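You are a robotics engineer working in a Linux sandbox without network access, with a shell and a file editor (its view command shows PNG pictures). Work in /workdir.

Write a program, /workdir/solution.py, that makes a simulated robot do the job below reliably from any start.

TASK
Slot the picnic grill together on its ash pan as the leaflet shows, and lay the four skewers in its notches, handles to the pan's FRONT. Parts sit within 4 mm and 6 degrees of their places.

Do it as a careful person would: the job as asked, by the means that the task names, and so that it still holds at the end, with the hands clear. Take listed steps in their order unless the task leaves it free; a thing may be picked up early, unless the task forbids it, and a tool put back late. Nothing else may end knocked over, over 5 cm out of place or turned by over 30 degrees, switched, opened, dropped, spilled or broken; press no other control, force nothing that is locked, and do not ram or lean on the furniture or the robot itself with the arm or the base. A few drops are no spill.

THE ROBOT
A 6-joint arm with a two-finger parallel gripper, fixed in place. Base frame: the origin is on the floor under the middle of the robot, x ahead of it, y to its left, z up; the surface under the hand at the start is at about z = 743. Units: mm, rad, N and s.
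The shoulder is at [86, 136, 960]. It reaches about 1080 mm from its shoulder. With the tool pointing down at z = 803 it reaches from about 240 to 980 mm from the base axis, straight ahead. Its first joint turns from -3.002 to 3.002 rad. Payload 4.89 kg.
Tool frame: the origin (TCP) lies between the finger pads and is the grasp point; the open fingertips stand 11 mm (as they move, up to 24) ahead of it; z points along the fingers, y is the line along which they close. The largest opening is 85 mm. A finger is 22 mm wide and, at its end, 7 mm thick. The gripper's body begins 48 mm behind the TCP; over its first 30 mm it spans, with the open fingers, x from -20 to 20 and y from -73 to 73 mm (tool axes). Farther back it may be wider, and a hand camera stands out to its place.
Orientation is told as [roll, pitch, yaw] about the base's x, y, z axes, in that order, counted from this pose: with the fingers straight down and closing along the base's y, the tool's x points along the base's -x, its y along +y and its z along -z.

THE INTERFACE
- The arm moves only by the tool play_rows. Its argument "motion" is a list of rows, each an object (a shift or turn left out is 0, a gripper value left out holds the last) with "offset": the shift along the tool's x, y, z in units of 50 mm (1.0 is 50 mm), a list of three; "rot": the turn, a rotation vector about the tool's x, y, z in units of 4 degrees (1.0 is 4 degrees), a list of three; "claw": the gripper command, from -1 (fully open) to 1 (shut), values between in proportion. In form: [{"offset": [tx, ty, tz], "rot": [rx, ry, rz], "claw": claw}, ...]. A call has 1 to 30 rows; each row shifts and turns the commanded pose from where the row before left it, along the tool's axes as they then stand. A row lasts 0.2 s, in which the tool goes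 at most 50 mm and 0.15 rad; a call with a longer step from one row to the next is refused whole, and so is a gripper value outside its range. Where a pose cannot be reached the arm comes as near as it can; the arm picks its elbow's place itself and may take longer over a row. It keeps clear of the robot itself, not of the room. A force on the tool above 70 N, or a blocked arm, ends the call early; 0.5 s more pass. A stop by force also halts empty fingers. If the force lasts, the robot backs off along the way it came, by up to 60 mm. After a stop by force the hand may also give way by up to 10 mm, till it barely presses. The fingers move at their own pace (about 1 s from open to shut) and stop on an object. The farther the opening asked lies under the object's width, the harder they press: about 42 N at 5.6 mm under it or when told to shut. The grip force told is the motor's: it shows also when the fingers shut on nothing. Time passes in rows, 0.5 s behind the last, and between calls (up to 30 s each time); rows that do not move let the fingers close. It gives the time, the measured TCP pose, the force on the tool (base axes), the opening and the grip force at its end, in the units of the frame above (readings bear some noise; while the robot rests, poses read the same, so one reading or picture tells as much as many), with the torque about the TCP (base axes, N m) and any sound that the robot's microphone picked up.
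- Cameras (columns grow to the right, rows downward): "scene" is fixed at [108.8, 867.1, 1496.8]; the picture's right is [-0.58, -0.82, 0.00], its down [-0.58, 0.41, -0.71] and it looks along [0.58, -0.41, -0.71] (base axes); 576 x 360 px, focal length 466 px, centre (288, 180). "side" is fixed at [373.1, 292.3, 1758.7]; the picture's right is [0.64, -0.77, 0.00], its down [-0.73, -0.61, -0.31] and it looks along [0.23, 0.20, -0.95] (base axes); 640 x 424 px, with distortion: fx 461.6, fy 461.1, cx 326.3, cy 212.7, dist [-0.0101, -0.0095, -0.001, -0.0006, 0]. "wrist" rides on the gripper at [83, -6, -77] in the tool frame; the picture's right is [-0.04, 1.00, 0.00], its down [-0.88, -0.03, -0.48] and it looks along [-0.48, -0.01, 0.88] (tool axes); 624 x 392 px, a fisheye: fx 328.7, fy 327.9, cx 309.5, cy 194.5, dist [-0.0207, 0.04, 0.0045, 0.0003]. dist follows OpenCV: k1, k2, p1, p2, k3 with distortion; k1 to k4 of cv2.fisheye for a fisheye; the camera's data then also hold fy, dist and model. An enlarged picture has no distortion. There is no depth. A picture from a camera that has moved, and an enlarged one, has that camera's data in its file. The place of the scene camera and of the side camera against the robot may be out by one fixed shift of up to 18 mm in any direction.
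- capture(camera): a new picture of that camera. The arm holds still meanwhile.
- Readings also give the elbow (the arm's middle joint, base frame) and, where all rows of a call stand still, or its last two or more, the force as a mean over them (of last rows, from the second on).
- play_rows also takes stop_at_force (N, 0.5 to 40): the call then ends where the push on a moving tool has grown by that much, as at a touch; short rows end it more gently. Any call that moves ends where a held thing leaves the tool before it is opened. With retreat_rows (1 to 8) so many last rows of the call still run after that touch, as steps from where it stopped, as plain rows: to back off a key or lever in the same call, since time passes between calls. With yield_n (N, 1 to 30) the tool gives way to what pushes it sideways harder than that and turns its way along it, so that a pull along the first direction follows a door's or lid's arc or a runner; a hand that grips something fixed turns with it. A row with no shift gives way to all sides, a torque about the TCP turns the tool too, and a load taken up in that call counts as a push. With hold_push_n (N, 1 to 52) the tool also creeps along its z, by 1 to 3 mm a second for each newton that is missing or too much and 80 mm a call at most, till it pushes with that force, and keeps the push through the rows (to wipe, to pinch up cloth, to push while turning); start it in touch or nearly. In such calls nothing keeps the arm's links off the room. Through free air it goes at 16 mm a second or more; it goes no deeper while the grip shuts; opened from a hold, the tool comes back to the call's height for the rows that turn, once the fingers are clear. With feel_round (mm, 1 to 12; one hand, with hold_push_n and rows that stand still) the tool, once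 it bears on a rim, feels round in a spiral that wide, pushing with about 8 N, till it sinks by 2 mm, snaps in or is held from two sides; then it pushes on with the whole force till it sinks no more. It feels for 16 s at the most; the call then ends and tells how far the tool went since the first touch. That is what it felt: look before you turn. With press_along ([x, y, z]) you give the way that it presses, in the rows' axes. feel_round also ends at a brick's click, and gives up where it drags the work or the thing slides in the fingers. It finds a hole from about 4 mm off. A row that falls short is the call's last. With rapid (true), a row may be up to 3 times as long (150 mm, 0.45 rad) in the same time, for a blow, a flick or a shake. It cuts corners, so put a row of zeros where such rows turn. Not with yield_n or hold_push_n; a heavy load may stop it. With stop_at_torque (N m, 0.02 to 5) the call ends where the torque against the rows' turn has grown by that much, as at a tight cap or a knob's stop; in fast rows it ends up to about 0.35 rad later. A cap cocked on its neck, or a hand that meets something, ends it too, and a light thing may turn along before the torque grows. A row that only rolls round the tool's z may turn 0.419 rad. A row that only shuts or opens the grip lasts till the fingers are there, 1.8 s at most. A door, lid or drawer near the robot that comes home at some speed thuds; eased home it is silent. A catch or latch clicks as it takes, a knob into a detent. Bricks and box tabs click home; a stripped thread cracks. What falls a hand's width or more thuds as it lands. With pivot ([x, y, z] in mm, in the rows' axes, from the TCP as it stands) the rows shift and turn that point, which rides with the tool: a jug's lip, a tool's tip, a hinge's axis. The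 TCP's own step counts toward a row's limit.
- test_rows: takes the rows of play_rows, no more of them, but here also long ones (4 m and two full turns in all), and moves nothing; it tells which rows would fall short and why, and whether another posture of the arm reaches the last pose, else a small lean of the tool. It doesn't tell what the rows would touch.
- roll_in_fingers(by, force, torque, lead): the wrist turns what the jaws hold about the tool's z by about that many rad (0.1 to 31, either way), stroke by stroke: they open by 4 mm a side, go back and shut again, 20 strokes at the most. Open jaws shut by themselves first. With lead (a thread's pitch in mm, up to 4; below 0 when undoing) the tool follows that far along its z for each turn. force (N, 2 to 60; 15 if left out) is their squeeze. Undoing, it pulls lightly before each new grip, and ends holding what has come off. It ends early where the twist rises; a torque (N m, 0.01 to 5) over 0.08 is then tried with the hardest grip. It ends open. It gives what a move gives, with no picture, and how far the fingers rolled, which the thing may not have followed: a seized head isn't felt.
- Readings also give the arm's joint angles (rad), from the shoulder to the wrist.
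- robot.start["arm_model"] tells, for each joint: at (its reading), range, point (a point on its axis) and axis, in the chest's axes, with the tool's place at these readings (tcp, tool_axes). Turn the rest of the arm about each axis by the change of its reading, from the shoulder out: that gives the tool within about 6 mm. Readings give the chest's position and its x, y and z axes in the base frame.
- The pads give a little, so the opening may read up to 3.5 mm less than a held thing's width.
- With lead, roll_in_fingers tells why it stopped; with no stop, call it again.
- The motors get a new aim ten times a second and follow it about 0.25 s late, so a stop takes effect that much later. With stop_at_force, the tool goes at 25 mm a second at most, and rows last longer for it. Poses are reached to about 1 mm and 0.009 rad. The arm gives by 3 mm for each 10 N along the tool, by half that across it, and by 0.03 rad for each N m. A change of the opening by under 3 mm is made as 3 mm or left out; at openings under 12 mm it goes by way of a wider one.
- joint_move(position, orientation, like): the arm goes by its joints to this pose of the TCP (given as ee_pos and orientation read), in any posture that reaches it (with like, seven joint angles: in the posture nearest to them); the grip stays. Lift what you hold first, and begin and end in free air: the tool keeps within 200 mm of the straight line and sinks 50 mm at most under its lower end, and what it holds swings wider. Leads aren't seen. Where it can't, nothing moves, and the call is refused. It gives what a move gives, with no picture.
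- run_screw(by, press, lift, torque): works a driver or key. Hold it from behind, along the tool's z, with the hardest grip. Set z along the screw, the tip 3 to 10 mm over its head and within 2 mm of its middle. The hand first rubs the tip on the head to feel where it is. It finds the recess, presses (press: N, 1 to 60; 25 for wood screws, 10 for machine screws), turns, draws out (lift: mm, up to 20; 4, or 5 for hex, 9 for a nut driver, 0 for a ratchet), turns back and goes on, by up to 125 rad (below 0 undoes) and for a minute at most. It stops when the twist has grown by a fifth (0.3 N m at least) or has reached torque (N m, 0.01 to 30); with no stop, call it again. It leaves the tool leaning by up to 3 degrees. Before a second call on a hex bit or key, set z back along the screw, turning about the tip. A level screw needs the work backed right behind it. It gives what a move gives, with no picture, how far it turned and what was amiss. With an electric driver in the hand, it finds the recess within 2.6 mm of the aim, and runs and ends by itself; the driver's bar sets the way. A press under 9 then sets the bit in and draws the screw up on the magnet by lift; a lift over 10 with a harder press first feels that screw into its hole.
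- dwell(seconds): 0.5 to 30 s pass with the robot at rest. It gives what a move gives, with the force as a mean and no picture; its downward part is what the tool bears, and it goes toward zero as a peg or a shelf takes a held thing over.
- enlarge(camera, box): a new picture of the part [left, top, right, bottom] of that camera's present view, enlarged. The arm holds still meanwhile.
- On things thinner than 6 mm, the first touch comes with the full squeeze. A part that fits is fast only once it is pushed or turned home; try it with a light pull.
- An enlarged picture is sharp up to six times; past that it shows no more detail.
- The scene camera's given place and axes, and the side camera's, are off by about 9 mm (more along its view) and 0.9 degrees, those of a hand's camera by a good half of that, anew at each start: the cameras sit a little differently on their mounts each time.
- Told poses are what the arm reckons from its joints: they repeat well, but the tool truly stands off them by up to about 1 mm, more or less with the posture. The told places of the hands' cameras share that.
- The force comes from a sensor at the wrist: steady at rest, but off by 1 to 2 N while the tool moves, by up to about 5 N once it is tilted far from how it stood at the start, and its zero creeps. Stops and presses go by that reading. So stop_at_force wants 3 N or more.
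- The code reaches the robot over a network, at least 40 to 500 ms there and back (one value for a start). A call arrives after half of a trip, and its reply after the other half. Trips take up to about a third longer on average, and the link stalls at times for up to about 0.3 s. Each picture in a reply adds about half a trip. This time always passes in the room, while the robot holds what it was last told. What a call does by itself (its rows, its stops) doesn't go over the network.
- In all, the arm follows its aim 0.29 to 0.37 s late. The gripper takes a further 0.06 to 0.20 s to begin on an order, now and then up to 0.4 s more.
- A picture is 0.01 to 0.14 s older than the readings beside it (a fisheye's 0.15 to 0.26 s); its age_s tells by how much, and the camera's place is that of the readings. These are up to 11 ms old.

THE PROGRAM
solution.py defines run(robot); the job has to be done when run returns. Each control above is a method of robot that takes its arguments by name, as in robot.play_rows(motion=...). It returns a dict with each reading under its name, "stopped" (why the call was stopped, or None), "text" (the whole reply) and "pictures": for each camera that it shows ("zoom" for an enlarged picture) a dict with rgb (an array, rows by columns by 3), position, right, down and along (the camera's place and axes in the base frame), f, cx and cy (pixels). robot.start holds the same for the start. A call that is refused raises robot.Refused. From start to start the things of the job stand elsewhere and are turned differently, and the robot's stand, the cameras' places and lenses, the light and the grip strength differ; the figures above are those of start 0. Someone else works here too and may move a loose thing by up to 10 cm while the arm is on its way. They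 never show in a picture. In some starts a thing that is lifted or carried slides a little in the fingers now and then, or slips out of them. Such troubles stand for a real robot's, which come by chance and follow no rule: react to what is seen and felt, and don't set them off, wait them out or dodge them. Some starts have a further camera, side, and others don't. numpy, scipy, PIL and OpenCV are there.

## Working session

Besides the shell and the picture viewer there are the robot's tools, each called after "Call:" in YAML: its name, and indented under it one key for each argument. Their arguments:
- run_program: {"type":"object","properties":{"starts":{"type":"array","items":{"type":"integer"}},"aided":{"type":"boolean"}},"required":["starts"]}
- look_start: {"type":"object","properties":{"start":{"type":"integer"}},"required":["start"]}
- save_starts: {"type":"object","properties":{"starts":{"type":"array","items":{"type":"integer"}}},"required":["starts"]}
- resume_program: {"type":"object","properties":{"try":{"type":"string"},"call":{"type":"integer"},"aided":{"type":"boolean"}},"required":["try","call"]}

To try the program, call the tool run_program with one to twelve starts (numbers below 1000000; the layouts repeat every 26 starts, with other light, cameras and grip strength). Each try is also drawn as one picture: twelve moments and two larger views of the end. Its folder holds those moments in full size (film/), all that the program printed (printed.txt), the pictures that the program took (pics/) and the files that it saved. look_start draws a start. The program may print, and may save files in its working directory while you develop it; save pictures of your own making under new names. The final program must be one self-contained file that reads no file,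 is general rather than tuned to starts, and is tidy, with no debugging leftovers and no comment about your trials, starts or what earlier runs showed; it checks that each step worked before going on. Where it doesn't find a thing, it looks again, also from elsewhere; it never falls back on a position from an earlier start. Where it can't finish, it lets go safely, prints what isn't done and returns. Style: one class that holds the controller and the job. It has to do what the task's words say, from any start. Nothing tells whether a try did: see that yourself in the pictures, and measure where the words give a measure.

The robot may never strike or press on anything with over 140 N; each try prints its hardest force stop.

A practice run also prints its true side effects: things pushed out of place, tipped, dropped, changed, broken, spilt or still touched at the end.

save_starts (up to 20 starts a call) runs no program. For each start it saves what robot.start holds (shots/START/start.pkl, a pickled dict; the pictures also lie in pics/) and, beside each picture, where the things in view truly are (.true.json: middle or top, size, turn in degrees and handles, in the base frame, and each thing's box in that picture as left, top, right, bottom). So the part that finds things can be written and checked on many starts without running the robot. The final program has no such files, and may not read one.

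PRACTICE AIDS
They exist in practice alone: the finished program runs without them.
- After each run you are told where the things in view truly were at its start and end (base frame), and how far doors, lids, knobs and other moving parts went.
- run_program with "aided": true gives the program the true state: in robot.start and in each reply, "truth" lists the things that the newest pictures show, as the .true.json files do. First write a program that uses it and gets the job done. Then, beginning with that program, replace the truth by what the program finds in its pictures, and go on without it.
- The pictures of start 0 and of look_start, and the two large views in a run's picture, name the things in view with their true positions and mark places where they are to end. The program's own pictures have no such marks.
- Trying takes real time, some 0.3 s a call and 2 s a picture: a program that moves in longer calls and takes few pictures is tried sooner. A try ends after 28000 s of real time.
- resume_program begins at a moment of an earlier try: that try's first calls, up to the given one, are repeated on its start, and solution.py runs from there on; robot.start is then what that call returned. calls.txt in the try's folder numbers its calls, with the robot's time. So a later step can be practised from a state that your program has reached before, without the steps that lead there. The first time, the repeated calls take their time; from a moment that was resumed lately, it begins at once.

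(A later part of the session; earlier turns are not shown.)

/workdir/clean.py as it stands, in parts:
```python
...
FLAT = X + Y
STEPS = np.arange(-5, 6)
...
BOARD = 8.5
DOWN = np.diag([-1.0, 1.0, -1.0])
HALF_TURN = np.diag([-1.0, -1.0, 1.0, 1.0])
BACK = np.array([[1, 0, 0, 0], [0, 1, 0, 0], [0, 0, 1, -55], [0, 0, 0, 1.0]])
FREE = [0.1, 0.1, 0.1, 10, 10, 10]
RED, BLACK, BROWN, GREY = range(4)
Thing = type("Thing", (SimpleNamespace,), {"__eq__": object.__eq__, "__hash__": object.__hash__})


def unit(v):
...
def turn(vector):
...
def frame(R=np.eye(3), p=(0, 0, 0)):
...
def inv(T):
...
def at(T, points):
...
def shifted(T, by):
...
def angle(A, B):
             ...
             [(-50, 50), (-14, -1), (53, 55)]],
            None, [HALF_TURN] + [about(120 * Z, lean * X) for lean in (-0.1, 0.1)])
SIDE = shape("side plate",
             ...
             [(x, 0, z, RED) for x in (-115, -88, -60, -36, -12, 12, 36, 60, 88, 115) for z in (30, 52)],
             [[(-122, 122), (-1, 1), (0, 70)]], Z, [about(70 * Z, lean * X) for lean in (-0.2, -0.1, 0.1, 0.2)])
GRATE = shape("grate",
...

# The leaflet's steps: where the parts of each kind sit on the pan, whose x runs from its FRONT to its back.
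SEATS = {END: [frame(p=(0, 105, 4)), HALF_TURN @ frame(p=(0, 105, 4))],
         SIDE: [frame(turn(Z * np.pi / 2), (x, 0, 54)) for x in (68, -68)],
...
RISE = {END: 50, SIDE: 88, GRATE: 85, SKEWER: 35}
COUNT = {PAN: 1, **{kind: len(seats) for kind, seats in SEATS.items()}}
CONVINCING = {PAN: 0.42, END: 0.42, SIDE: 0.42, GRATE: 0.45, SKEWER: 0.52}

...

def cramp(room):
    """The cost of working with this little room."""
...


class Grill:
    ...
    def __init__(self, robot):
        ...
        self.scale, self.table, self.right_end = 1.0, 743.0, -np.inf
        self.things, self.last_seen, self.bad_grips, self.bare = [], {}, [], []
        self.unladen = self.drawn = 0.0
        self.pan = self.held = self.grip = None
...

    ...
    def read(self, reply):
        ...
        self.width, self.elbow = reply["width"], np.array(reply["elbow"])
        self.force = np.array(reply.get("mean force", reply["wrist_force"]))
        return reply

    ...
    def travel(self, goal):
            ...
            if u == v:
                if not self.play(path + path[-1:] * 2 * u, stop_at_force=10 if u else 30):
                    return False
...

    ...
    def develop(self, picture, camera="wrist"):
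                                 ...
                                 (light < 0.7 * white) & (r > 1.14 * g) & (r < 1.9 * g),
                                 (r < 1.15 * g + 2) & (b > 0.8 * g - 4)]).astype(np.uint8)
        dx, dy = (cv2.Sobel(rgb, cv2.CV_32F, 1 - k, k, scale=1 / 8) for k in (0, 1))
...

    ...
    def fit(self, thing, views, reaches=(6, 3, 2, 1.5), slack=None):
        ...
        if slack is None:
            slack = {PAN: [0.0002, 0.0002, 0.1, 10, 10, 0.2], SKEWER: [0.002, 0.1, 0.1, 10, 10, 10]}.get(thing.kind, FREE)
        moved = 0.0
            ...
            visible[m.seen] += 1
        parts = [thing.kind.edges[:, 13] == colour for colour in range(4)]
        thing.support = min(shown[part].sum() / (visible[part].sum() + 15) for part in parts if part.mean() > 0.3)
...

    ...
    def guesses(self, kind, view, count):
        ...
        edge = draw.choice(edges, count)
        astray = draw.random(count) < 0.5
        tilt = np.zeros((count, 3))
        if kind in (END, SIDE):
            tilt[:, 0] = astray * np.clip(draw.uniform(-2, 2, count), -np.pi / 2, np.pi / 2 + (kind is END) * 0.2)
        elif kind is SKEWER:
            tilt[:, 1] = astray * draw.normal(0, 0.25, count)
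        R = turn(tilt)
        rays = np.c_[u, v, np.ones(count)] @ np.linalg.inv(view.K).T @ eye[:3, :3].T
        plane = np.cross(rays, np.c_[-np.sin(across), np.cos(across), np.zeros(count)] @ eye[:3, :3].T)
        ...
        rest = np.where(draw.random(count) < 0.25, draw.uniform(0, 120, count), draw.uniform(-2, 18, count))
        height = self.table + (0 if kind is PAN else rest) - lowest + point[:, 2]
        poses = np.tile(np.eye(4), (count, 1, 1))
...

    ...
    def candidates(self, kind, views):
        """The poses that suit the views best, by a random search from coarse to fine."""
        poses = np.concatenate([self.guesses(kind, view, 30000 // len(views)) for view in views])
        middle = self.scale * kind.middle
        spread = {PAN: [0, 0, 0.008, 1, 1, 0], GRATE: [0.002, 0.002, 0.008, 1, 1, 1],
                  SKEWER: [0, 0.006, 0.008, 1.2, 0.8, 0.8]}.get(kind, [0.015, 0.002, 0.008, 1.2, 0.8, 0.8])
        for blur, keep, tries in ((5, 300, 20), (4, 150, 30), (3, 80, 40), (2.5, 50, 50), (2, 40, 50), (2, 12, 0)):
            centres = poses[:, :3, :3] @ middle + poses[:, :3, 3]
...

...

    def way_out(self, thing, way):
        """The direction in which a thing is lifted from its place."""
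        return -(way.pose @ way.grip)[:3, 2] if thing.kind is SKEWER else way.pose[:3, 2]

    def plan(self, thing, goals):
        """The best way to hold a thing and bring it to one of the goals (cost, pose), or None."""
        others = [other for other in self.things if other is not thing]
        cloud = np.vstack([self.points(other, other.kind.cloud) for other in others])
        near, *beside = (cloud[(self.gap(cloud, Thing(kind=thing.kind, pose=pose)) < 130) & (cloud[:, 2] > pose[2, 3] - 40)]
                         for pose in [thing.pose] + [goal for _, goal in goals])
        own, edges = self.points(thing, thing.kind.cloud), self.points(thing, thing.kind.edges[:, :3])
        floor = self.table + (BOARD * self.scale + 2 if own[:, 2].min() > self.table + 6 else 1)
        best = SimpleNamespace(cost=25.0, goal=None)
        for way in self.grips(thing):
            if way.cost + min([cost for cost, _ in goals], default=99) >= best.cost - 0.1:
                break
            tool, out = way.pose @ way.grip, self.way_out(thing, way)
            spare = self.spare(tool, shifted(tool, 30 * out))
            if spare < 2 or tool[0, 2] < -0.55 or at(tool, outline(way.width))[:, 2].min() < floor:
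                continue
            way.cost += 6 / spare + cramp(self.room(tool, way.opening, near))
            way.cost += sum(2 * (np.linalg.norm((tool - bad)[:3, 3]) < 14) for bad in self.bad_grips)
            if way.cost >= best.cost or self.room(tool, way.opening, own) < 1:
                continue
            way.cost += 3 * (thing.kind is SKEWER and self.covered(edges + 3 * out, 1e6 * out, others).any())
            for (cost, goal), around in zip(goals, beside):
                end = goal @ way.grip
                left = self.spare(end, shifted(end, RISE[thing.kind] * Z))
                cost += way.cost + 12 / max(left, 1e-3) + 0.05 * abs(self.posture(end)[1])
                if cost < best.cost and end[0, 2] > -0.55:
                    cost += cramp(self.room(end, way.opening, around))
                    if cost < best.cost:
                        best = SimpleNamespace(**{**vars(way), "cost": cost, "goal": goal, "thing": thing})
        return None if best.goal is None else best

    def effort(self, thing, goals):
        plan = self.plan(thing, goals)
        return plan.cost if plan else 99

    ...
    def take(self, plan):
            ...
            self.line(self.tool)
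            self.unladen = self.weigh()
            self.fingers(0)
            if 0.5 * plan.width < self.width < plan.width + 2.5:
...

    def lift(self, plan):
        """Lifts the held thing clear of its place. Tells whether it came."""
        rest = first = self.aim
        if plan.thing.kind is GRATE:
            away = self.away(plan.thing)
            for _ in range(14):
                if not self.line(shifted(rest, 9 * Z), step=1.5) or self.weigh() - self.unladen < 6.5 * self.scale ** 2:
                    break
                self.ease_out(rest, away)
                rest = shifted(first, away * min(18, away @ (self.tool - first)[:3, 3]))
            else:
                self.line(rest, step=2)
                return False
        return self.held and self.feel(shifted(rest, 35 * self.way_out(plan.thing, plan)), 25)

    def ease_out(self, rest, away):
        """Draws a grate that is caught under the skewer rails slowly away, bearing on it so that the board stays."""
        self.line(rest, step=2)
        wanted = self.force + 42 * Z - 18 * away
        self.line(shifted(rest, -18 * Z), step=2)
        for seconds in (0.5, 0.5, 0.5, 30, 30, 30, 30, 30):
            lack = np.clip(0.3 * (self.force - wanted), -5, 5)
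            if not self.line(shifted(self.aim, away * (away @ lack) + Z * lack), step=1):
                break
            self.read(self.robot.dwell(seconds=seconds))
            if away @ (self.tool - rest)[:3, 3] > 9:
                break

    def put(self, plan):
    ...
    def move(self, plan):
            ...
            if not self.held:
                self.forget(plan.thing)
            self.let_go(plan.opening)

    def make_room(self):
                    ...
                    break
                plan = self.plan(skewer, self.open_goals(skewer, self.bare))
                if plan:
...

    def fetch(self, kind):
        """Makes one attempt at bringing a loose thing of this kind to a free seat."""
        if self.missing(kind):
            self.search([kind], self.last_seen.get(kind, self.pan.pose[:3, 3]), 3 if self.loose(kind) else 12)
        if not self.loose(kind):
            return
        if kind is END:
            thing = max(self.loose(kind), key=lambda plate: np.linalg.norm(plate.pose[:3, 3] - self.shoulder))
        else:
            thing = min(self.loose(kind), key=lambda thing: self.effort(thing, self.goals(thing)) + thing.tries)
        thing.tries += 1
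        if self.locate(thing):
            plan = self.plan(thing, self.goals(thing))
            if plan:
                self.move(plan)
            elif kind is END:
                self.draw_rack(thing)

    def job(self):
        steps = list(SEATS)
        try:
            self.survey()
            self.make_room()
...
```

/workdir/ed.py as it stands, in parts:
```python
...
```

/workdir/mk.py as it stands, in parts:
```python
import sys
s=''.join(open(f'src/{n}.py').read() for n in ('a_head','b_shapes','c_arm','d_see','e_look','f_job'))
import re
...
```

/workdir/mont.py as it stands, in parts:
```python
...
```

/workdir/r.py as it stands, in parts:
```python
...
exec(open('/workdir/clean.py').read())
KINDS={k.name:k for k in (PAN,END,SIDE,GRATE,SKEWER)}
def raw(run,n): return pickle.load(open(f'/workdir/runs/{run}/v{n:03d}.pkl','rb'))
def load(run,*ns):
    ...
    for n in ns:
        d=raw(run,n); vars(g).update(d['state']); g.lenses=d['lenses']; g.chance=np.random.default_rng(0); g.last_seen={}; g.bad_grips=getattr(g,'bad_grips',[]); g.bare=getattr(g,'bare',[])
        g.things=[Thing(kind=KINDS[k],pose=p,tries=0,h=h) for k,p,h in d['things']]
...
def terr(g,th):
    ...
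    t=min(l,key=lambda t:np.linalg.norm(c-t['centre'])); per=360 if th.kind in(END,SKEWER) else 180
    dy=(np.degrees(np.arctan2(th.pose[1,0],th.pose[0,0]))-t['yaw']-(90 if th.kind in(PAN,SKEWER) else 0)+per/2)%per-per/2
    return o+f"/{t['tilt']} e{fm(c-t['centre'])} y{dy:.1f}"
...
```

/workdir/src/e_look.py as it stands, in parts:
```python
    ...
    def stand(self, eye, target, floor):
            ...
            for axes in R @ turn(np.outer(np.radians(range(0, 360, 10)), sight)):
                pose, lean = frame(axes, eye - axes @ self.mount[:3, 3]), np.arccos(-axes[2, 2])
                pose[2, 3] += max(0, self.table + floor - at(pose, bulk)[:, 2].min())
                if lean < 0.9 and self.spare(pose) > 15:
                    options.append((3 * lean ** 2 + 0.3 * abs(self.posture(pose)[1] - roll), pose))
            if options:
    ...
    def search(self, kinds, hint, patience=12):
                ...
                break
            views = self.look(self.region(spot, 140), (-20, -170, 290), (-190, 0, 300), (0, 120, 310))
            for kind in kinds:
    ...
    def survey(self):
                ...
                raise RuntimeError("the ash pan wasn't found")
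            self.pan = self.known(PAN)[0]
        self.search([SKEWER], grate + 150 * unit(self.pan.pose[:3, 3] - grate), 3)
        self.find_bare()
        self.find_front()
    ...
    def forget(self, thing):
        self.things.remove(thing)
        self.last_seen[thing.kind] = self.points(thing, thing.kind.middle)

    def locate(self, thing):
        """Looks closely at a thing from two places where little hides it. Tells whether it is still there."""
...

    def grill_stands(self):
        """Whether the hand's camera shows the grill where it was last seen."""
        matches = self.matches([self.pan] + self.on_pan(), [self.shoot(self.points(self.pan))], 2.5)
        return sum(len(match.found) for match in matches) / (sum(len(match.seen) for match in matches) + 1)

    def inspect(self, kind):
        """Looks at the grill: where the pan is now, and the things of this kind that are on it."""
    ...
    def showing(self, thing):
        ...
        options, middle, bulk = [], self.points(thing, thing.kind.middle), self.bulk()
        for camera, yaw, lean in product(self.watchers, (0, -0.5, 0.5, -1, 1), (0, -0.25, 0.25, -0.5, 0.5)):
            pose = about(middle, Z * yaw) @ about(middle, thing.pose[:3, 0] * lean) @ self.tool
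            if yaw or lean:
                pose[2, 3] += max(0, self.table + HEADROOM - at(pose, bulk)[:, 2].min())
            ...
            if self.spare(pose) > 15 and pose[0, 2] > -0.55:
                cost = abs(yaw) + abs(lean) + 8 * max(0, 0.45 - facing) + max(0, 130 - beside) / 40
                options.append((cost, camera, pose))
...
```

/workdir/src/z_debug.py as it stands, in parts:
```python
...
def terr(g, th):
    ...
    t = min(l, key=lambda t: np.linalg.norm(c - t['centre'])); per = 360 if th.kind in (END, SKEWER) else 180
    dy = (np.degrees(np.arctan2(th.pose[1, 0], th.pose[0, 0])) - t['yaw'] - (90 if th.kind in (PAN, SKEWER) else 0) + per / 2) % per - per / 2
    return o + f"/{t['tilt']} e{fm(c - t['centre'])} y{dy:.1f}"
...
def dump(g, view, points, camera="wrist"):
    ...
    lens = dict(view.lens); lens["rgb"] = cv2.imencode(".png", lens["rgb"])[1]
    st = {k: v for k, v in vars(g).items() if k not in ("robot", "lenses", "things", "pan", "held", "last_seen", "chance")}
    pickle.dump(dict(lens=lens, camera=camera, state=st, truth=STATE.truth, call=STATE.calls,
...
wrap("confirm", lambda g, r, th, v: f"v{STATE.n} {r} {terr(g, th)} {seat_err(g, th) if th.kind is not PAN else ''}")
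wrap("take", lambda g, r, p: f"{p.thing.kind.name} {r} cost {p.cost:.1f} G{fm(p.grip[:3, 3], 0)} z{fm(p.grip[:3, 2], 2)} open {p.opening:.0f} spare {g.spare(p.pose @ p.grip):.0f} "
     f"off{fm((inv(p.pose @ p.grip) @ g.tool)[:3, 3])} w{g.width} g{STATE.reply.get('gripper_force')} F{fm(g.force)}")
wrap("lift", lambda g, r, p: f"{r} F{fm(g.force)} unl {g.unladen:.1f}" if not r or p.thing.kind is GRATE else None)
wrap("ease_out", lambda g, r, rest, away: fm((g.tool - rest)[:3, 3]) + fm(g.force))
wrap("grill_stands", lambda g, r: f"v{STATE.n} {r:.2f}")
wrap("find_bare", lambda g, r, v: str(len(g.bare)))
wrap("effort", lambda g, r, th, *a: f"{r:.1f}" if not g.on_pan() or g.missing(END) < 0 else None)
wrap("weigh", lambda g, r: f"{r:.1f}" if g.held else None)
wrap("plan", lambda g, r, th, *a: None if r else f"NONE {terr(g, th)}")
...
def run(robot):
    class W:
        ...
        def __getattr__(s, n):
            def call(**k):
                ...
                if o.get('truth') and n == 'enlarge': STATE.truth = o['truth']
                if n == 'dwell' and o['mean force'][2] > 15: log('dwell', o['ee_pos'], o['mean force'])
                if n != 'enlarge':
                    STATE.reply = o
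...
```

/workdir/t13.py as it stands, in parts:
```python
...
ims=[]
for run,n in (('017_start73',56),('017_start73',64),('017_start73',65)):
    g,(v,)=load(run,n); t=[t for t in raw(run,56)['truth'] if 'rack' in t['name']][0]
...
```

View /workdir/pics/a.png

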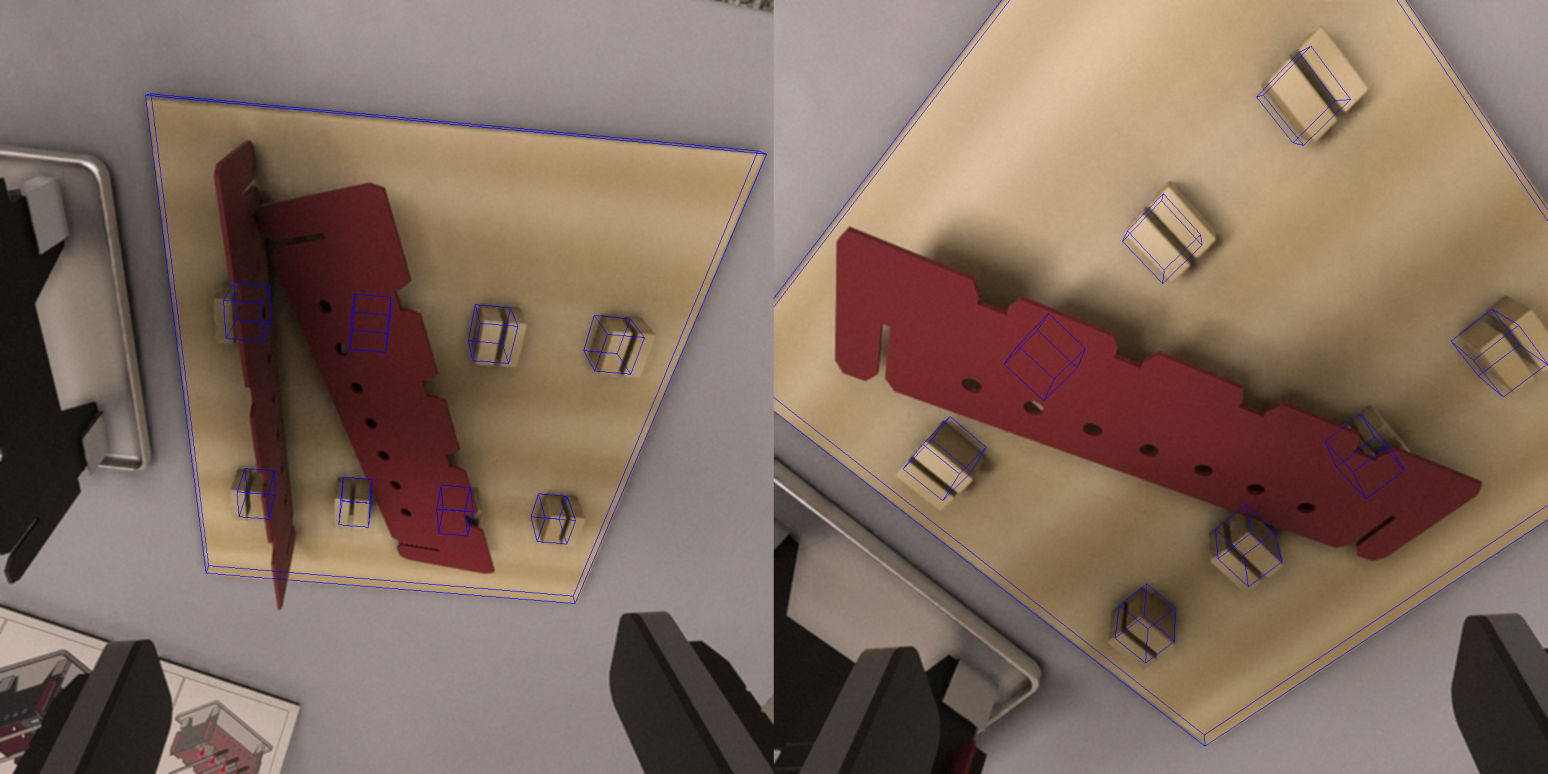

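```bash
cd /workdir && python3 - <<'E'
from ed import *
sub('a_head','RED, BLACK, BROWN, GREY = range(4)','RED, BLACK, BROWN, GREY, WOOD = range(5)')
sub('b_shapes','''
# The leaflet's steps''','''BLOCKS = [[(x - 12, x + 12), (y - 12.5, y + 12.5), (8, 33)] for x in (-60, 60) for y in (-97.5, -32.5, 32.5, 97.5)]
RACK = shape("plate rack",
             sheet([oblong(-150, 150, -140, 140)], Y, 4, 8, WOOD, step=8)
             + sheet([oblong(*x, *y) for x, y, _ in BLOCKS], Y, 18, 20, WOOD, step=12),
             [(x, y, 8, WOOD) for x in (-140, -90, 0, 90, 140) for y in (-130, -65, 0, 65, 130)],
             [[(-150, 150), (-140, 140), (4, 8)]] + BLOCKS,
             Z, [frame(turn(Z * np.pi / 2), (x, y, 0)) for x in (-10, 0, 10) for y in (-10, 0, 10)])

# The leaflet's steps''','COUNT = {PAN: 1,','COUNT = {PAN: 1, RACK: 1,','{PAN: 0.42,','{PAN: 0.42, RACK: 0.5,',
'''def cramp(room):''','''def lean(pose):
    """How far a plate in this pose has tipped about its bottom edge."""
    return np.arctan2(pose[2, 1], pose[2, 2])


def cramp(room):''','''[about(120 * Z, lean * X) for lean in (-0.1, 0.1)]''','''[about(120 * Z, tip * X) for tip in (-0.1, 0.1)]''',
'[about(70 * Z, lean * X) for lean in','[about(70 * Z, tip * X) for tip in')
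sub('c_arm','self.unladen = self.drawn = 0.0','self.unladen, self.drawn = np.zeros((2, 3)), 0.0',
'''        self.force = np.array(reply.get("mean force", reply["wrist_force"]))
''','''        self.wrench = np.array([reply.get("mean force", reply["wrist_force"]), reply["moment"]])
''','stop_at_force=10 if u else 30','stop_at_force=10')
method('c_arm','weigh','''
    def strain(self, seconds=0.5):
        """The force and the moment on the resting hand, less those that it bore before it gripped."""
        self.read(self.robot.dwell(seconds=seconds))
        return self.wrench - self.unladen
''')
sub('d_see','''(r < 1.15 * g + 2) & (b > 0.8 * g - 4)])''','''(r < 1.15 * g + 2) & (b > 0.8 * g - 4),
                                 (light > 0.35 * white) & (r > 1.4 * b) & (g > 1.2 * b)])''',
'''            slack = {PAN: [0.0002, 0.0002, 0.1, 10, 10, 0.2], SKEWER: [0.002, 0.1, 0.1, 10, 10, 10]}.get(thing.kind, FREE)''',
'''            slack = {PAN: ON_TABLE, RACK: ON_TABLE, SKEWER: [0.002] + FREE[1:]}.get(thing.kind, FREE)''',
'for colour in range(4)]','for colour in range(5)]',
'''            tilt[:, 0] = astray * np.clip(draw.uniform(-2, 2, count), -np.pi / 2, np.pi / 2 + (kind is END) * 0.2)
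        elif kind is SKEWER:
            tilt[:, 1] = astray * draw.normal(0, 0.25, count)
        R = turn(tilt)
''','''            tilt[:, 0] = astray * np.clip(draw.uniform(-2.6, 2.6, count), -np.pi / 2, np.pi / 2)
        elif kind is SKEWER:
            tilt[:, 1] = astray * draw.normal(0, 0.25, count)
        R = turn(tilt)
        if kind in self.fallen:
            R = turn(draw.normal(size=(count, 3)) * FLAT * draw.choice([0, 0.1, 0.25, 0.5], (count, 1))) @ R
''','astray = draw.random(count) < 0.5','astray = draw.random(count) < (0.85 if kind in self.fallen else 0.5)',
'(0 if kind is PAN else rest)','(0 if kind in (PAN, RACK) else rest)',
'''        poses = np.concatenate([self.guesses(kind, view, 30000 // len(views)) for view in views])
''','''        poses = np.concatenate([self.guesses(kind, view, 30000 // len(views)) for view in views * (1 + 2 * (kind in self.fallen))])
''',
'''        spread = {PAN: [0, 0, 0.008, 1, 1, 0], GRATE: [0.002, 0.002, 0.008, 1, 1, 1],
                  SKEWER: [0, 0.006, 0.008, 1.2, 0.8, 0.8]}.get(kind, [0.015, 0.002, 0.008, 1.2, 0.8, 0.8])
''','''        wobble = 0.008 if kind in self.fallen else 0.002
        plate, flat = [0.015, wobble, 0.008, 1.2, 0.8, 0.8], [0, 0, 0.008, 1, 1, 0]
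        spread = {PAN: flat, RACK: flat, END: plate, SIDE: plate, GRATE: [wobble, wobble, 0.008, 1, 1, 1],
                  SKEWER: [0, 0.006, 0.008, 1.2, 0.8, 0.8]}[kind]
''')
sub('c_arm','self.things, self.last_seen, self.bad_grips, self.bare = [], {}, [], []','self.things, self.last_seen, self.fallen, self.bad_grips, self.bare = [], {}, set(), [], []')
sub('e_look','''            self.pan = self.known(PAN)[0]
        self.search([SKEWER]''','''            self.pan = self.known(PAN)[0]
        self.last_seen = dict.fromkeys((RACK, END, SIDE), spot)
        self.search([SKEWER]''',
'''        self.last_seen[thing.kind] = self.points(thing, thing.kind.middle)
''','''        self.last_seen[thing.kind] = self.points(thing, thing.kind.middle)
        self.fallen |= {thing.kind} & SEATS.keys()
''','pose, lean = frame(axes','pose, slant = frame(axes','if lean < 0.9','if slant < 0.9','3 * lean ** 2','3 * slant ** 2',
'for camera, yaw, lean in','for camera, yaw, slant in','thing.pose[:3, 0] * lean)','thing.pose[:3, 0] * slant)','if yaw or lean:','if yaw or slant:','abs(yaw) + abs(lean)','abs(yaw) + abs(slant)')
method('e_look','on_pan','''
    def over_pan(self, point):
        return (abs(at(inv(self.pan.pose), point)[:2]) < self.scale * np.array([90, 125])).all()

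    def on_pan(self):
        return [thing for thing in self.things
                if thing not in (self.pan, self.held) and self.over_pan(self.points(thing, thing.kind.middle))]
''')
method('e_look','grill_stands','''
    def grill_stands(self):
        """Whether the hand's camera shows the grill where it was last seen, as far as it shows it at all."""
        matches = self.matches([self.pan] + self.on_pan(), [self.shoot(self.points(self.pan))], 2.5)
        return sum(len(match.found) - 0.5 * len(match.seen) for match in matches) > -5
''')
method('f_job','grips','''
    def skewer_grips(self, thing):
        """Grips on the handle or the blade, with the fingertips more or less far under it."""
        spots = ((-85, 14, 27, 0), (-85, 14, 19, 0.3), (-105, 14, 23, 3), (-20, 8, 15, 2.5), (-45, 8, 15, 3), (15, 8, 15, 3))
        for spot, tilt, roll, under in product(spots, STEPS[1::2] * 0.15, STEPS * 0.16, (15, 11, 5.5, 3)):
            x, width, opening = self.scale * np.array(spot[:3])
            R = turn(X * roll) @ turn(Y * tilt) @ DOWN
            up = abs(thing.pose[2, :3] @ R)
            depth = min(11, (under - up[:2] @ (11, 7 + width / 2)) / up[2])
            bite = min(11, depth * np.cos(tilt) + 11 * abs(np.sin(tilt)))
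            cost = tilt ** 2 + (3 if width > 10 else 50) * roll ** 2 + (11 - bite) ** 2 * width ** 2 / 6000 + 6 * (1 - up[2])
            if bite > 1.5:
                yield spot[3] + cost, thing.pose, frame(R, x * X - (24 - depth) * R[:, 2]), width, opening

    def tab_grips(self, thing, foot, width):
        """Grips on the grate's tab or an end plate's ledge, which stands along the z of the foot's frame."""
        for tilt in STEPS * 0.15:
            R = turn(Y * tilt) @ DOWN
            yield 3 * tilt ** 2, thing.pose, foot @ frame(R, (3 + abs(R[2]) @ (11, 0, 24)) * Z), width, 24

    def face_grips(self, thing):
        """Grips over a plate's top edge. The closing fingers set a standing plate straight and raise a fallen one."""
        top, now = self.scale * thing.kind.corners[:, 2].max(), lean(thing.pose)
        for to in STEPS[3:8] * 0.045 if abs(now) < 0.17 else now - np.sign(now) * np.arange(6) * 0.1:
            pose, opening = thing.pose @ frame(turn(X * (to - now))), max(22, 16 + 2 * top * np.sin(abs(to - now)))
            extra = (to - now) ** 2 * 5 + (abs(now) < 0.17) * (400 * min(to ** 2, (to - now) ** 2) + 30 * to ** 2)
            for x, depth, tilt in product(STEPS * 10, (28, 20, 13, 7), STEPS * 0.18):
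                cost = extra + (x / 22) ** 2 + tilt ** 2 + (28 - depth) * (0.05 + 0.1 * abs(to - now))
                if opening < 91:
                    yield cost, pose, frame(turn(Y * tilt) @ DOWN, (x, 0, top - depth)), 2 * self.scale, min(opening, 85)

    def edge_grips(self, thing):
        """Grips across a lying plate, from its top edge to the edge opposite."""
        section = self.scale * corners([[0], *thing.kind.boxes[0, 1:]])
        for roll, tilt, x, bite in product(STEPS * 0.08, STEPS[1::2] * 0.12, STEPS[2:9] * 6, (2.5, 8)):
            R = turn(-X * (lean(thing.pose) + roll)) @ turn(Y * tilt) @ DOWN
            _, across, along = (section @ R).T
            width = np.ptp(across)
            tcp = R @ (0, across.mean(), along.max() + bite - 11 * abs(np.tan(tilt)) - fingertips(width))
            if abs(R[1, 1]) < 0.5 and width < 84:
                cost = 3 * roll ** 2 + 15 * tilt ** 2 + (x / 12) ** 2 + 3 * R[1, 1] ** 2 + 1 / bite + 6 / (85 - width)
                yield cost, thing.pose, frame(R, tcp + x * X), width, min(width + 10, 85)

    def grips(self, thing):
        """The ways to hold a thing, each with its cost, the thing's pose once held, and the tool's pose in the thing's frame."""
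        s = self.scale
        if thing.kind is SKEWER:
            ways = [*self.skewer_grips(thing)]
        elif thing.kind is GRATE:
            ways = [*self.tab_grips(thing, frame(p=2 * s * Z), 4 * s)]
        else:
            ways = [*self.face_grips(thing), *self.edge_grips(thing)]
        if thing.kind is END:
            ways += self.tab_grips(thing, frame(turn(X * np.pi / 2), (0, -s, 54 * s)), 2 * s)
        return [SimpleNamespace(cost=cost, pose=pose, grip=grip @ spin, width=width, opening=opening)
                for cost, pose, grip, width, opening in sorted(ways, key=lambda way: way[0]) for spin in (np.eye(4), HALF_TURN)]
''')
method('f_job','way_out','''
    def way_out(self, thing, way):
        """The direction in which a thing is lifted from its place."""
        if thing.kind is SKEWER:
            return -(way.pose @ way.grip)[:3, 2]
        return way.pose[:3, 2] if way.pose[2, 2] > 0.9 else unit(Z - (way.pose @ way.grip)[:3, 2])
''')
method('f_job','plan','''
    def plan(self, thing, goals):
        """The best way to hold a thing and bring it to one of the goals (cost, pose), or None."""
        others = [other for other in self.things if other is not thing]
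        cloud = np.vstack([self.points(other, other.kind.cloud) for other in others])
        near, *beside = (cloud[(self.gap(cloud, Thing(kind=thing.kind, pose=pose)) < 200) & (cloud[:, 2] > pose[2, 3] - 40)]
                         for pose in [thing.pose] + [goal for _, goal in goals])
        own, edges = self.points(thing, thing.kind.cloud), self.points(thing, thing.kind.edges[:, :3])
        floor = self.table + (BOARD * self.scale + 2 if own[:, 2].min() > self.table + 6 else 1)
        raised = near[near[:, 2] > min(own[:, 2].min(), floor) + 3]
        best = SimpleNamespace(cost=25.0, goal=None)
        for way in self.grips(thing):
            if way.cost + min([cost for cost, _ in goals], default=99) >= best.cost - 0.1:
                break
            tool, out, by_edges = way.pose @ way.grip, self.way_out(thing, way), way.width > 30
            if not handy(tool) or min(at(tool, outline(w))[:, 2].min() for w in (way.width, way.opening)) < floor - 8 * by_edges:
                continue
            way.cost += 6 / max(self.spare(tool, shifted(tool, 30 * out)) - 1.5, 1e-3)
            way.cost += sum(2 * (np.linalg.norm((tool - bad)[:3, 3]) < 14) for bad in self.bad_grips)
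            ends = [(cost + 12 / max(self.spare(end, shifted(end, RISE[thing.kind] * Z)), 1e-3) + 0.05 * abs(self.posture(end)[1]),
                     goal, around) for (cost, goal), around in zip(goals, beside) if handy(end := goal @ way.grip)]
            least = min([end[0] for end in ends], default=99)
            if way.cost + least < best.cost:
                way.cost += cramp(self.room(tool, way.opening, raised if by_edges else near))
            if way.cost + least >= best.cost or not by_edges and self.room(tool, way.opening, own) < 1:
                continue
            way.cost += 3 * (thing.kind is SKEWER and self.covered(edges + 3 * out, 1e6 * out, others).any())
            for cost, goal, around in ends:
                if way.cost + cost < best.cost:
                    cost += way.cost + cramp(self.room(goal @ way.grip, release(way), around))
                    if cost < best.cost:
                        best = SimpleNamespace(**{**vars(way), "cost": cost, "goal": goal, "thing": thing})
        return None if best.goal is None else best
''')
sub('b_shapes','''def cramp(room):''','''def handy(tool):
    """Whether the hand points steeply enough down, and the wrist stays away from the back of the table."""
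    return tool[2, 2] < -0.5 and tool[0, 2] > -0.55


def release(way):
    """How far the fingers open to let go of a grip."""
    return min(way.opening, way.width + 20)


def cramp(room):''')
sub('f_job','''            self.unladen = self.weigh()
''','''            self.unladen += self.strain()
''')
method('f_job','lift','''
    def lift(self, plan):
        """Lifts the held thing clear of its place, freeing it where it is caught. Tells whether it came."""
        first, out, heavy = self.aim, self.way_out(plan.thing, plan), 6.4 * self.scale ** 2
        for _ in range(14 if plan.thing.kind is GRATE else 6):
            if plan.thing.kind in (END, SIDE) and plan.pose[2, 2] > 0.9:
                self.give_way(at(plan.pose, 12 * Z))
            top = shifted(self.aim, out * (35 - out @ (self.aim - first)[:3, 3]))
            came = self.line(top, step=1.5, stop_at_force=float(np.clip(heavy + 0.5 + self.strain()[0, 2], 3, 30)))
            if not self.held or came and -self.strain()[0, 2] < heavy:
                return bool(self.held)
            if plan.thing.kind is GRATE and not self.over_pan(plan.pose[:3, 3]):
                away = self.away(plan.thing)
                self.ease_out(shifted(first, away * min(18, away @ (self.tool - first)[:3, 3])), away)
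        self.feel(shifted(self.aim, out * (out @ (first - self.aim)[:3, 3])), 15)
        return False

    def give_way(self, foot):
        """Lets the held plate turn and shift till it no longer binds in the slot at its foot."""
        for _ in range(5):
            force, moment = self.strain()
            across = self.tool[:3, 1]
            moment += np.cross(self.tool[:3, 3] - foot, force)
            moment -= across * (across @ moment)
            if np.linalg.norm(moment) < 0.09 and abs(across @ force) < 1.5:
                break
            self.line(shifted(about(foot, np.clip(0.05 * moment, -0.015, 0.015)) @ self.aim, 0.1 * across * (across @ force)))
''')
method('f_job','ease_out','''
    def ease_out(self, rest, away):
        """Draws a grate that is caught under the skewer rails slowly away, bearing on it so that the board stays."""
        self.line(rest, step=2)
        self.line(shifted(rest, -18 * Z), step=2)
        for seconds in (0.5, 0.5, 0.5, 0.5, 30, 30, 30, 30, 30):
            lack = np.clip(0.3 * (self.strain(seconds)[0] - 42 * Z + 18 * away), -5, 5)
            if away @ (self.tool - rest)[:3, 3] > 9 or not self.line(shifted(self.aim, away * (away @ lack) + Z * lack), step=1):
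                break
        self.line(shifted(rest, away * (away @ (self.tool - rest)[:3, 3])), step=2)
''')
method('f_job','put','''
    def bring(self, plan):
        """Carries the held thing to just above its goal, minding where the grill is and how the thing sits in the fingers."""
        rise = RISE[plan.thing.kind] * Z
        if not self.travel(shifted(plan.goal, rise + 20 * Z) @ self.grip):
            return False
        if self.over_pan(plan.goal[:3, 3]):
            if not self.grill_stands():
                before = self.pan.pose
                self.inspect(None)
                plan.goal = self.pan.pose @ inv(before) @ plan.goal
            if self.held:
                self.check_grip()
        above, self.aim = shifted(plan.goal, rise) @ self.grip, self.tool
        near = angle(above, self.tool) < 0.2 and np.linalg.norm((above - self.tool)[:2, 3]) < 25
        if not (self.held and (self.feel(above) if near else self.travel(above))):
            return False
        self.aim = self.tool
        return self.line(above)

    def put(self, plan):
        """Lowers the held thing onto its goal, with a circling if it catches. Tells whether it got down."""
        depth = RISE[plan.thing.kind] + (0 if plan.thing.kind is SKEWER else 5)
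        for circling in (0, 1.5, 2.5, 1.5, 2.5):
            if self.held and self.bring(plan):
                above = self.aim
                self.play([shifted(above, turn(Z * down) @ X * min(circling, max(0, depth - down - 7) / 4) - down * Z)
                           for down in [*range(0, depth, 1 if circling else 5), depth, depth]], stop_at_force=8)
                if self.held and (self.tool - plan.goal @ self.grip)[2, 3] < (7 if self.over_pan(plan.goal[:3, 3]) else 25):
                    return True
                self.feel(above, 15)
        return False
''')
sub('f_job','''                self.forget(plan.thing)
            self.let_go(plan.opening)
''','''                self.forget(plan.thing)
            self.let_go(release(plan))
''')
method('f_job','goals','''
    def props(self, kind):
        """Where a plate can be laid across the rack's front blocks so that it tips back, top edge up."""
        places = []
        for rack in self.known(RACK):
            pose = max((rack.pose @ twin for twin in RACK.twins), key=lambda pose: pose[0, 0])
            places += [pose @ frame(p=self.scale * np.array((-49, y, 35))) @ frame(turn(Y * (tip - np.pi / 2)) @ turn(Z * face))
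                       @ frame(p=-self.scale * (75 if kind is END else 42) * Z)
                       for tip in (0.25, 0) for y in (0, 65, -65) for face in (-np.pi / 2, np.pi / 2)]
        return places

    def goals(self, thing):
        """Where a loose thing may go: to a free seat, or else to a place where it can be gripped anew."""
        goals = self.open_goals(thing, self.free_seats(thing.kind), self.known(thing.kind))
        if thing.kind is END:
            goals += [(8, goal @ HALF_TURN) for _, goal in goals]
        if thing.kind in (END, SIDE):
            goals += self.open_goals(thing, self.props(thing.kind), self.known(END) + self.known(SIDE), 4)
        elif thing.kind is SKEWER:
            goals += self.open_goals(thing, self.bare, self.known(SKEWER), 8)
        return goals
''')
method('f_job','open_goals','''
    def open_goals(self, thing, places, others, cost=0):
        """The places that none of the others lies across, as goals for a thing; the first are the cheapest."""
        clouds = [self.points(other, other.kind.cloud) for other in others if other is not thing]
        return [(cost + rank / len(places), place @ twin) for rank, place in enumerate(places)
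                if all(self.gap(cloud, Thing(kind=thing.kind, pose=place)).min() > 8 for cloud in clouds)
                for twin in thing.kind.twins if twin[2, 2] > 0]
''')
sub('f_job','self.open_goals(skewer, self.bare))','self.open_goals(skewer, self.bare, self.known(SKEWER)))')
method('f_job','fetch','''
    def fetch(self, kind):
        """Makes one attempt at bringing a loose thing of this kind to a free seat."""
        if self.missing(kind):
            self.search([kind], self.last_seen.get(kind, self.pan.pose[:3, 3]), 3 if self.loose(kind) else 12)
        standing = [thing for thing in self.loose(kind) if thing.pose[2, 2] > 0.95]
        if kind in (END, SIDE) and standing != self.loose(kind):
            self.review_rack()
        if not self.loose(kind):
            return
        if kind is END and standing and max(plate.tries for plate in standing) < 4:
            thing = max(standing, key=lambda plate: np.linalg.norm(plate.pose[:3, 3] - self.shoulder))
        else:
            thing = min(self.loose(kind), key=lambda thing: self.effort(thing, self.goals(thing)) + thing.tries)
        thing.tries += 1
        if thing in self.things and self.locate(thing):
            plan, failures = self.plan(thing, self.goals(thing)), len(self.bad_grips)
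            if plan:
                self.move(plan)
            if kind is END and thing in standing and (not plan or plan.cost > 4 and len(self.bad_grips) > failures):
                self.draw_rack(thing)
''')
sub('e_look','''    def over_pan(self''','''    def review_rack(self):
        """Looks at where the rack is and how the plates on it stand now."""
        views = self.look(self.region(self.last_seen[RACK], 175), *AROUND)
        self.things = [thing for thing in self.things if thing.kind is not RACK]
        for rack in self.find(RACK, views, 1, CONVINCING[RACK]):
            self.last_seen[RACK] = rack.pose[:3, 3]
        for kind in (SIDE, END):
            for plate in self.loose(kind):
                if np.linalg.norm((plate.pose[:3, 3] - self.last_seen[RACK]) * FLAT) < 150 and not self.confirm(plate, views):
                    self.find(kind, views, 1, CONVINCING[kind])

    def over_pan(self''','''140), (-20, -170, 290), (-190, 0, 300), (0, 120, 310))''','140), *AROUND)')
sub('a_head','''FREE = [0.1, 0.1, 0.1, 10, 10, 10]
''','''FREE = [0.1, 0.1, 0.1, 10, 10, 10]
ON_TABLE = [0.0002, 0.0002, 0.1, 10, 10, 0.2]
AROUND = (-20, -170, 290), (-190, 0, 300), (0, 120, 310)
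''')
sub('z_debug','"last_seen", "chance")}','"last_seen", "chance", "fallen")}',
'wrap("find_bare", lambda g, r, v:','wrap("find_bare", lambda g, r:',
'f"v{STATE.n} {r:.2f}")','None if r else f"v{STATE.n} {r}")',
'''wrap("weigh", lambda g, r: f"{r:.1f}" if g.held else None)''','''wrap("strain", lambda g, r, *a: fm(r[0]) + fm(r[1], 2) + fm(g.tool[:3, 3]) if g.held and g.held.kind is not SKEWER else None)
Grill.force = property(lambda g: g.wrench[0])''',
'''f"{r} F{fm(g.force)} unl {g.unladen:.1f}" if not r or p.thing.kind is GRATE else None''','''None if r else f"{r} F{fm(g.force)}"''',
'''                if n == 'dwell' and o['mean force'][2] > 15: log('dwell', o['ee_pos'], o['mean force'])
''','','(90 if th.kind in (PAN, SKEWER) else 0)','(90 if th.kind in (PAN, SKEWER, RACK) else 0)',
'''open {p.opening:.0f}''','''to {lean(p.pose):.2f} open {p.opening:.0f}''')
E
sed -i "s/g.last_seen={};/g.last_seen={}; g.fallen=set();/; s/(PAN,END,SIDE,GRATE,SKEWER)/(PAN,END,SIDE,GRATE,SKEWER,RACK)/; s/in(PAN,SKEWER)/in(PAN,SKEWER,RACK)/" r.py
cat > x_drop.py <<'E'

DROP = Thing(rng=None, done=[])
_bring = Grill.bring
def bring(g, plan):
    if DROP.rng is None: DROP.rng = np.random.default_rng(int(abs(g.mount[:3, 3]).sum() * 1e4))
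    r, kind = DROP.rng, plan.thing.kind
    if kind.name in DROPS and kind not in DROP.done and g.over_pan(plan.goal[:3, 3]) and r.random() < 1 / len(g.free_seats(kind)):
        DROP.done.append(kind)
        if r.random() < 0.5:
            pose = shifted(about(g.tool[:3, 3], Z * r.normal(0, 0.1)) @ g.tool, (r.normal(-3, 6), r.normal(-6, 8), r.uniform(40, 100)))
            g.feel(shifted(g.tool, Z * (pose - g.tool)[2, 3])); g.feel(pose)
        else:
            end = shifted(plan.goal, Z * (g.table + 165 - plan.goal[2, 3])) @ g.grip; t = min(1, r.uniform(0.2, 1.5))
            g.travel(g.between(g.tool, end, t, np.r_[(g.tool + t * (end - g.tool))[:2, 3] + r.normal(0, 6, 2), end[2, 3]]))
        log("DROP", kind.name, fm(g.tool[:3, 3]))
        g.held = None; g.fingers(plan.width + 12)
        return False
    return _bring(g, plan)
Grill.bring = bring
DROPS = ("end plate", "side plate")
E
python3 mk.py x_drop.py; cat > t14.py <<'E'
from r import *
for d in sorted(glob.glob('runs/01[67]_*')):
    g,v=load(d[5:],11,12,13); g2,_=load(d[5:],14); g.things=g2.things; g.truth=sum((x.truth for x in v),[]); t=time.time()
    print(d[9:],[terr(g,r) for r in g.find(RACK,v,1,0.3)],round(time.time()-t),end='; ')
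g,v=load('017_start73',64,65); g.find(RACK,v,1,0.3); print([terr(g,t) for t in g.things if t.kind in(RACK,SIDE)])
th=g.loose(SIDE)[0]; t=time.time(); p=g.plan(th,g.goals(th)); print(time.time()-t,p.cost,fm(p.grip[:3,3]),lean(p.pose),p.opening,p.width,fm((p.pose@p.grip)[:3,2],2))
p=g.plan(th,[x for x in g.goals(th) if x[0]>=4]); print(time.time()-t,p.cost,fm(p.grip[:3,3]),lean(p.pose),p.opening,p.width,fm((p.pose@p.grip)[:3,2],2),p.goal.round(2))
E
python3 t14.py
```

```text
start53 ['pla s0.52 t0/0 e[0.4 0.0 0.4] y0.3'] 3; start55 ['pla s0.49 t0/0 e[-0.7 -1.4 -0.3] y0.7'] 2; start57 ['pla s0.43 t0/0 e[-1.8 -658.6 -2.1] y-60.1'] 1; start58 ['pla s0.59 t0/0 e[-0.3 -0.2 -0.6] y0.6'] 2; start59 ['pla s0.39 t0/0 e[0.5 -0.6 -1.0] y0.2'] 2; start60 ['pla s0.42 t0/0 e[2.7 -0.3 -0.8] y-0.9'] 3; start61 ['pla s0.44 t0/0 e[0.8 0.7 -0.5] y-0.2'] 1; start62 ['pla s0.57 t0/0 e[0.1 -0.9 0.2] y0.2'] 3; start63 ['pla s0.48 t0/0 e[1.0 1.0 -1.0] y0.4'] 3; start64 ['pla s0.56 t0/0 e[-0.0 0.2 -1.8] y-0.4'] 3; start67 ['pla s0.42 t0/0 e[3.1 0.1 -1.6] y-0.6'] 2; start68 ['pla s0.43 t0/0 e[1.1 1.0 -2.2] y-0.3'] 2; start57 ['pla s0.42 t0/0 e[1.2 0.2 -1.4] y0.2'] 2; start58 ['pla s0.55 t0/0 e[-0.1 -0.5 -0.4] y0.4'] 2; start67 ['pla s0.41 t0/0 e[3.0 -0.2 -1.8] y-0.5'] 2; start72 ['pla s0.37 t0/0 e[1.9 -0.8 -1.5] y-0.3'] 2; start73 ['pla s0.35 t0/0 e[3.1 0.2 -2.1] y0.3'] 1; start75 ['pla s0.51 t0/0 e[0.9 0.2 -0.8] y0.0'] 3; start81 ['pla s0.51 t0/0 e[0.6 0.4 -1.4] y0.7'] 2; start85 ['pla s0.55 t0/0 e[1.6 1.2 -1.0] y0.1'] 3; ['sid s0.00 t0/0 e[0.9 0.5 0.0] y-0.3', 'sid s0.00 t63/63 e[0.5 0.0 0.7] y0.7']
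0.13638639450073242 0.7340238349737565 [0.0 0.0 42.7] 0.795564912418031 57.77394130691546 2.0193901352494645 [0.38 -0.61 -0.70]Traceback (most recent call last):
  File "/workdir/t14.py", line 7, in <module>
    p=g.plan(th,[x for x in g.goals(th) if x[0]>=4]); print(time.time()-t,p.cost,fm(p.grip[:3,3]),lean(p.pose),p.opening,p.width,fm((p.pose@p.grip)[:3,2],2),p.goal.round(2))
                                                                          ^^^^^^
AttributeError: 'NoneType' object has no attribute 'cost'
```

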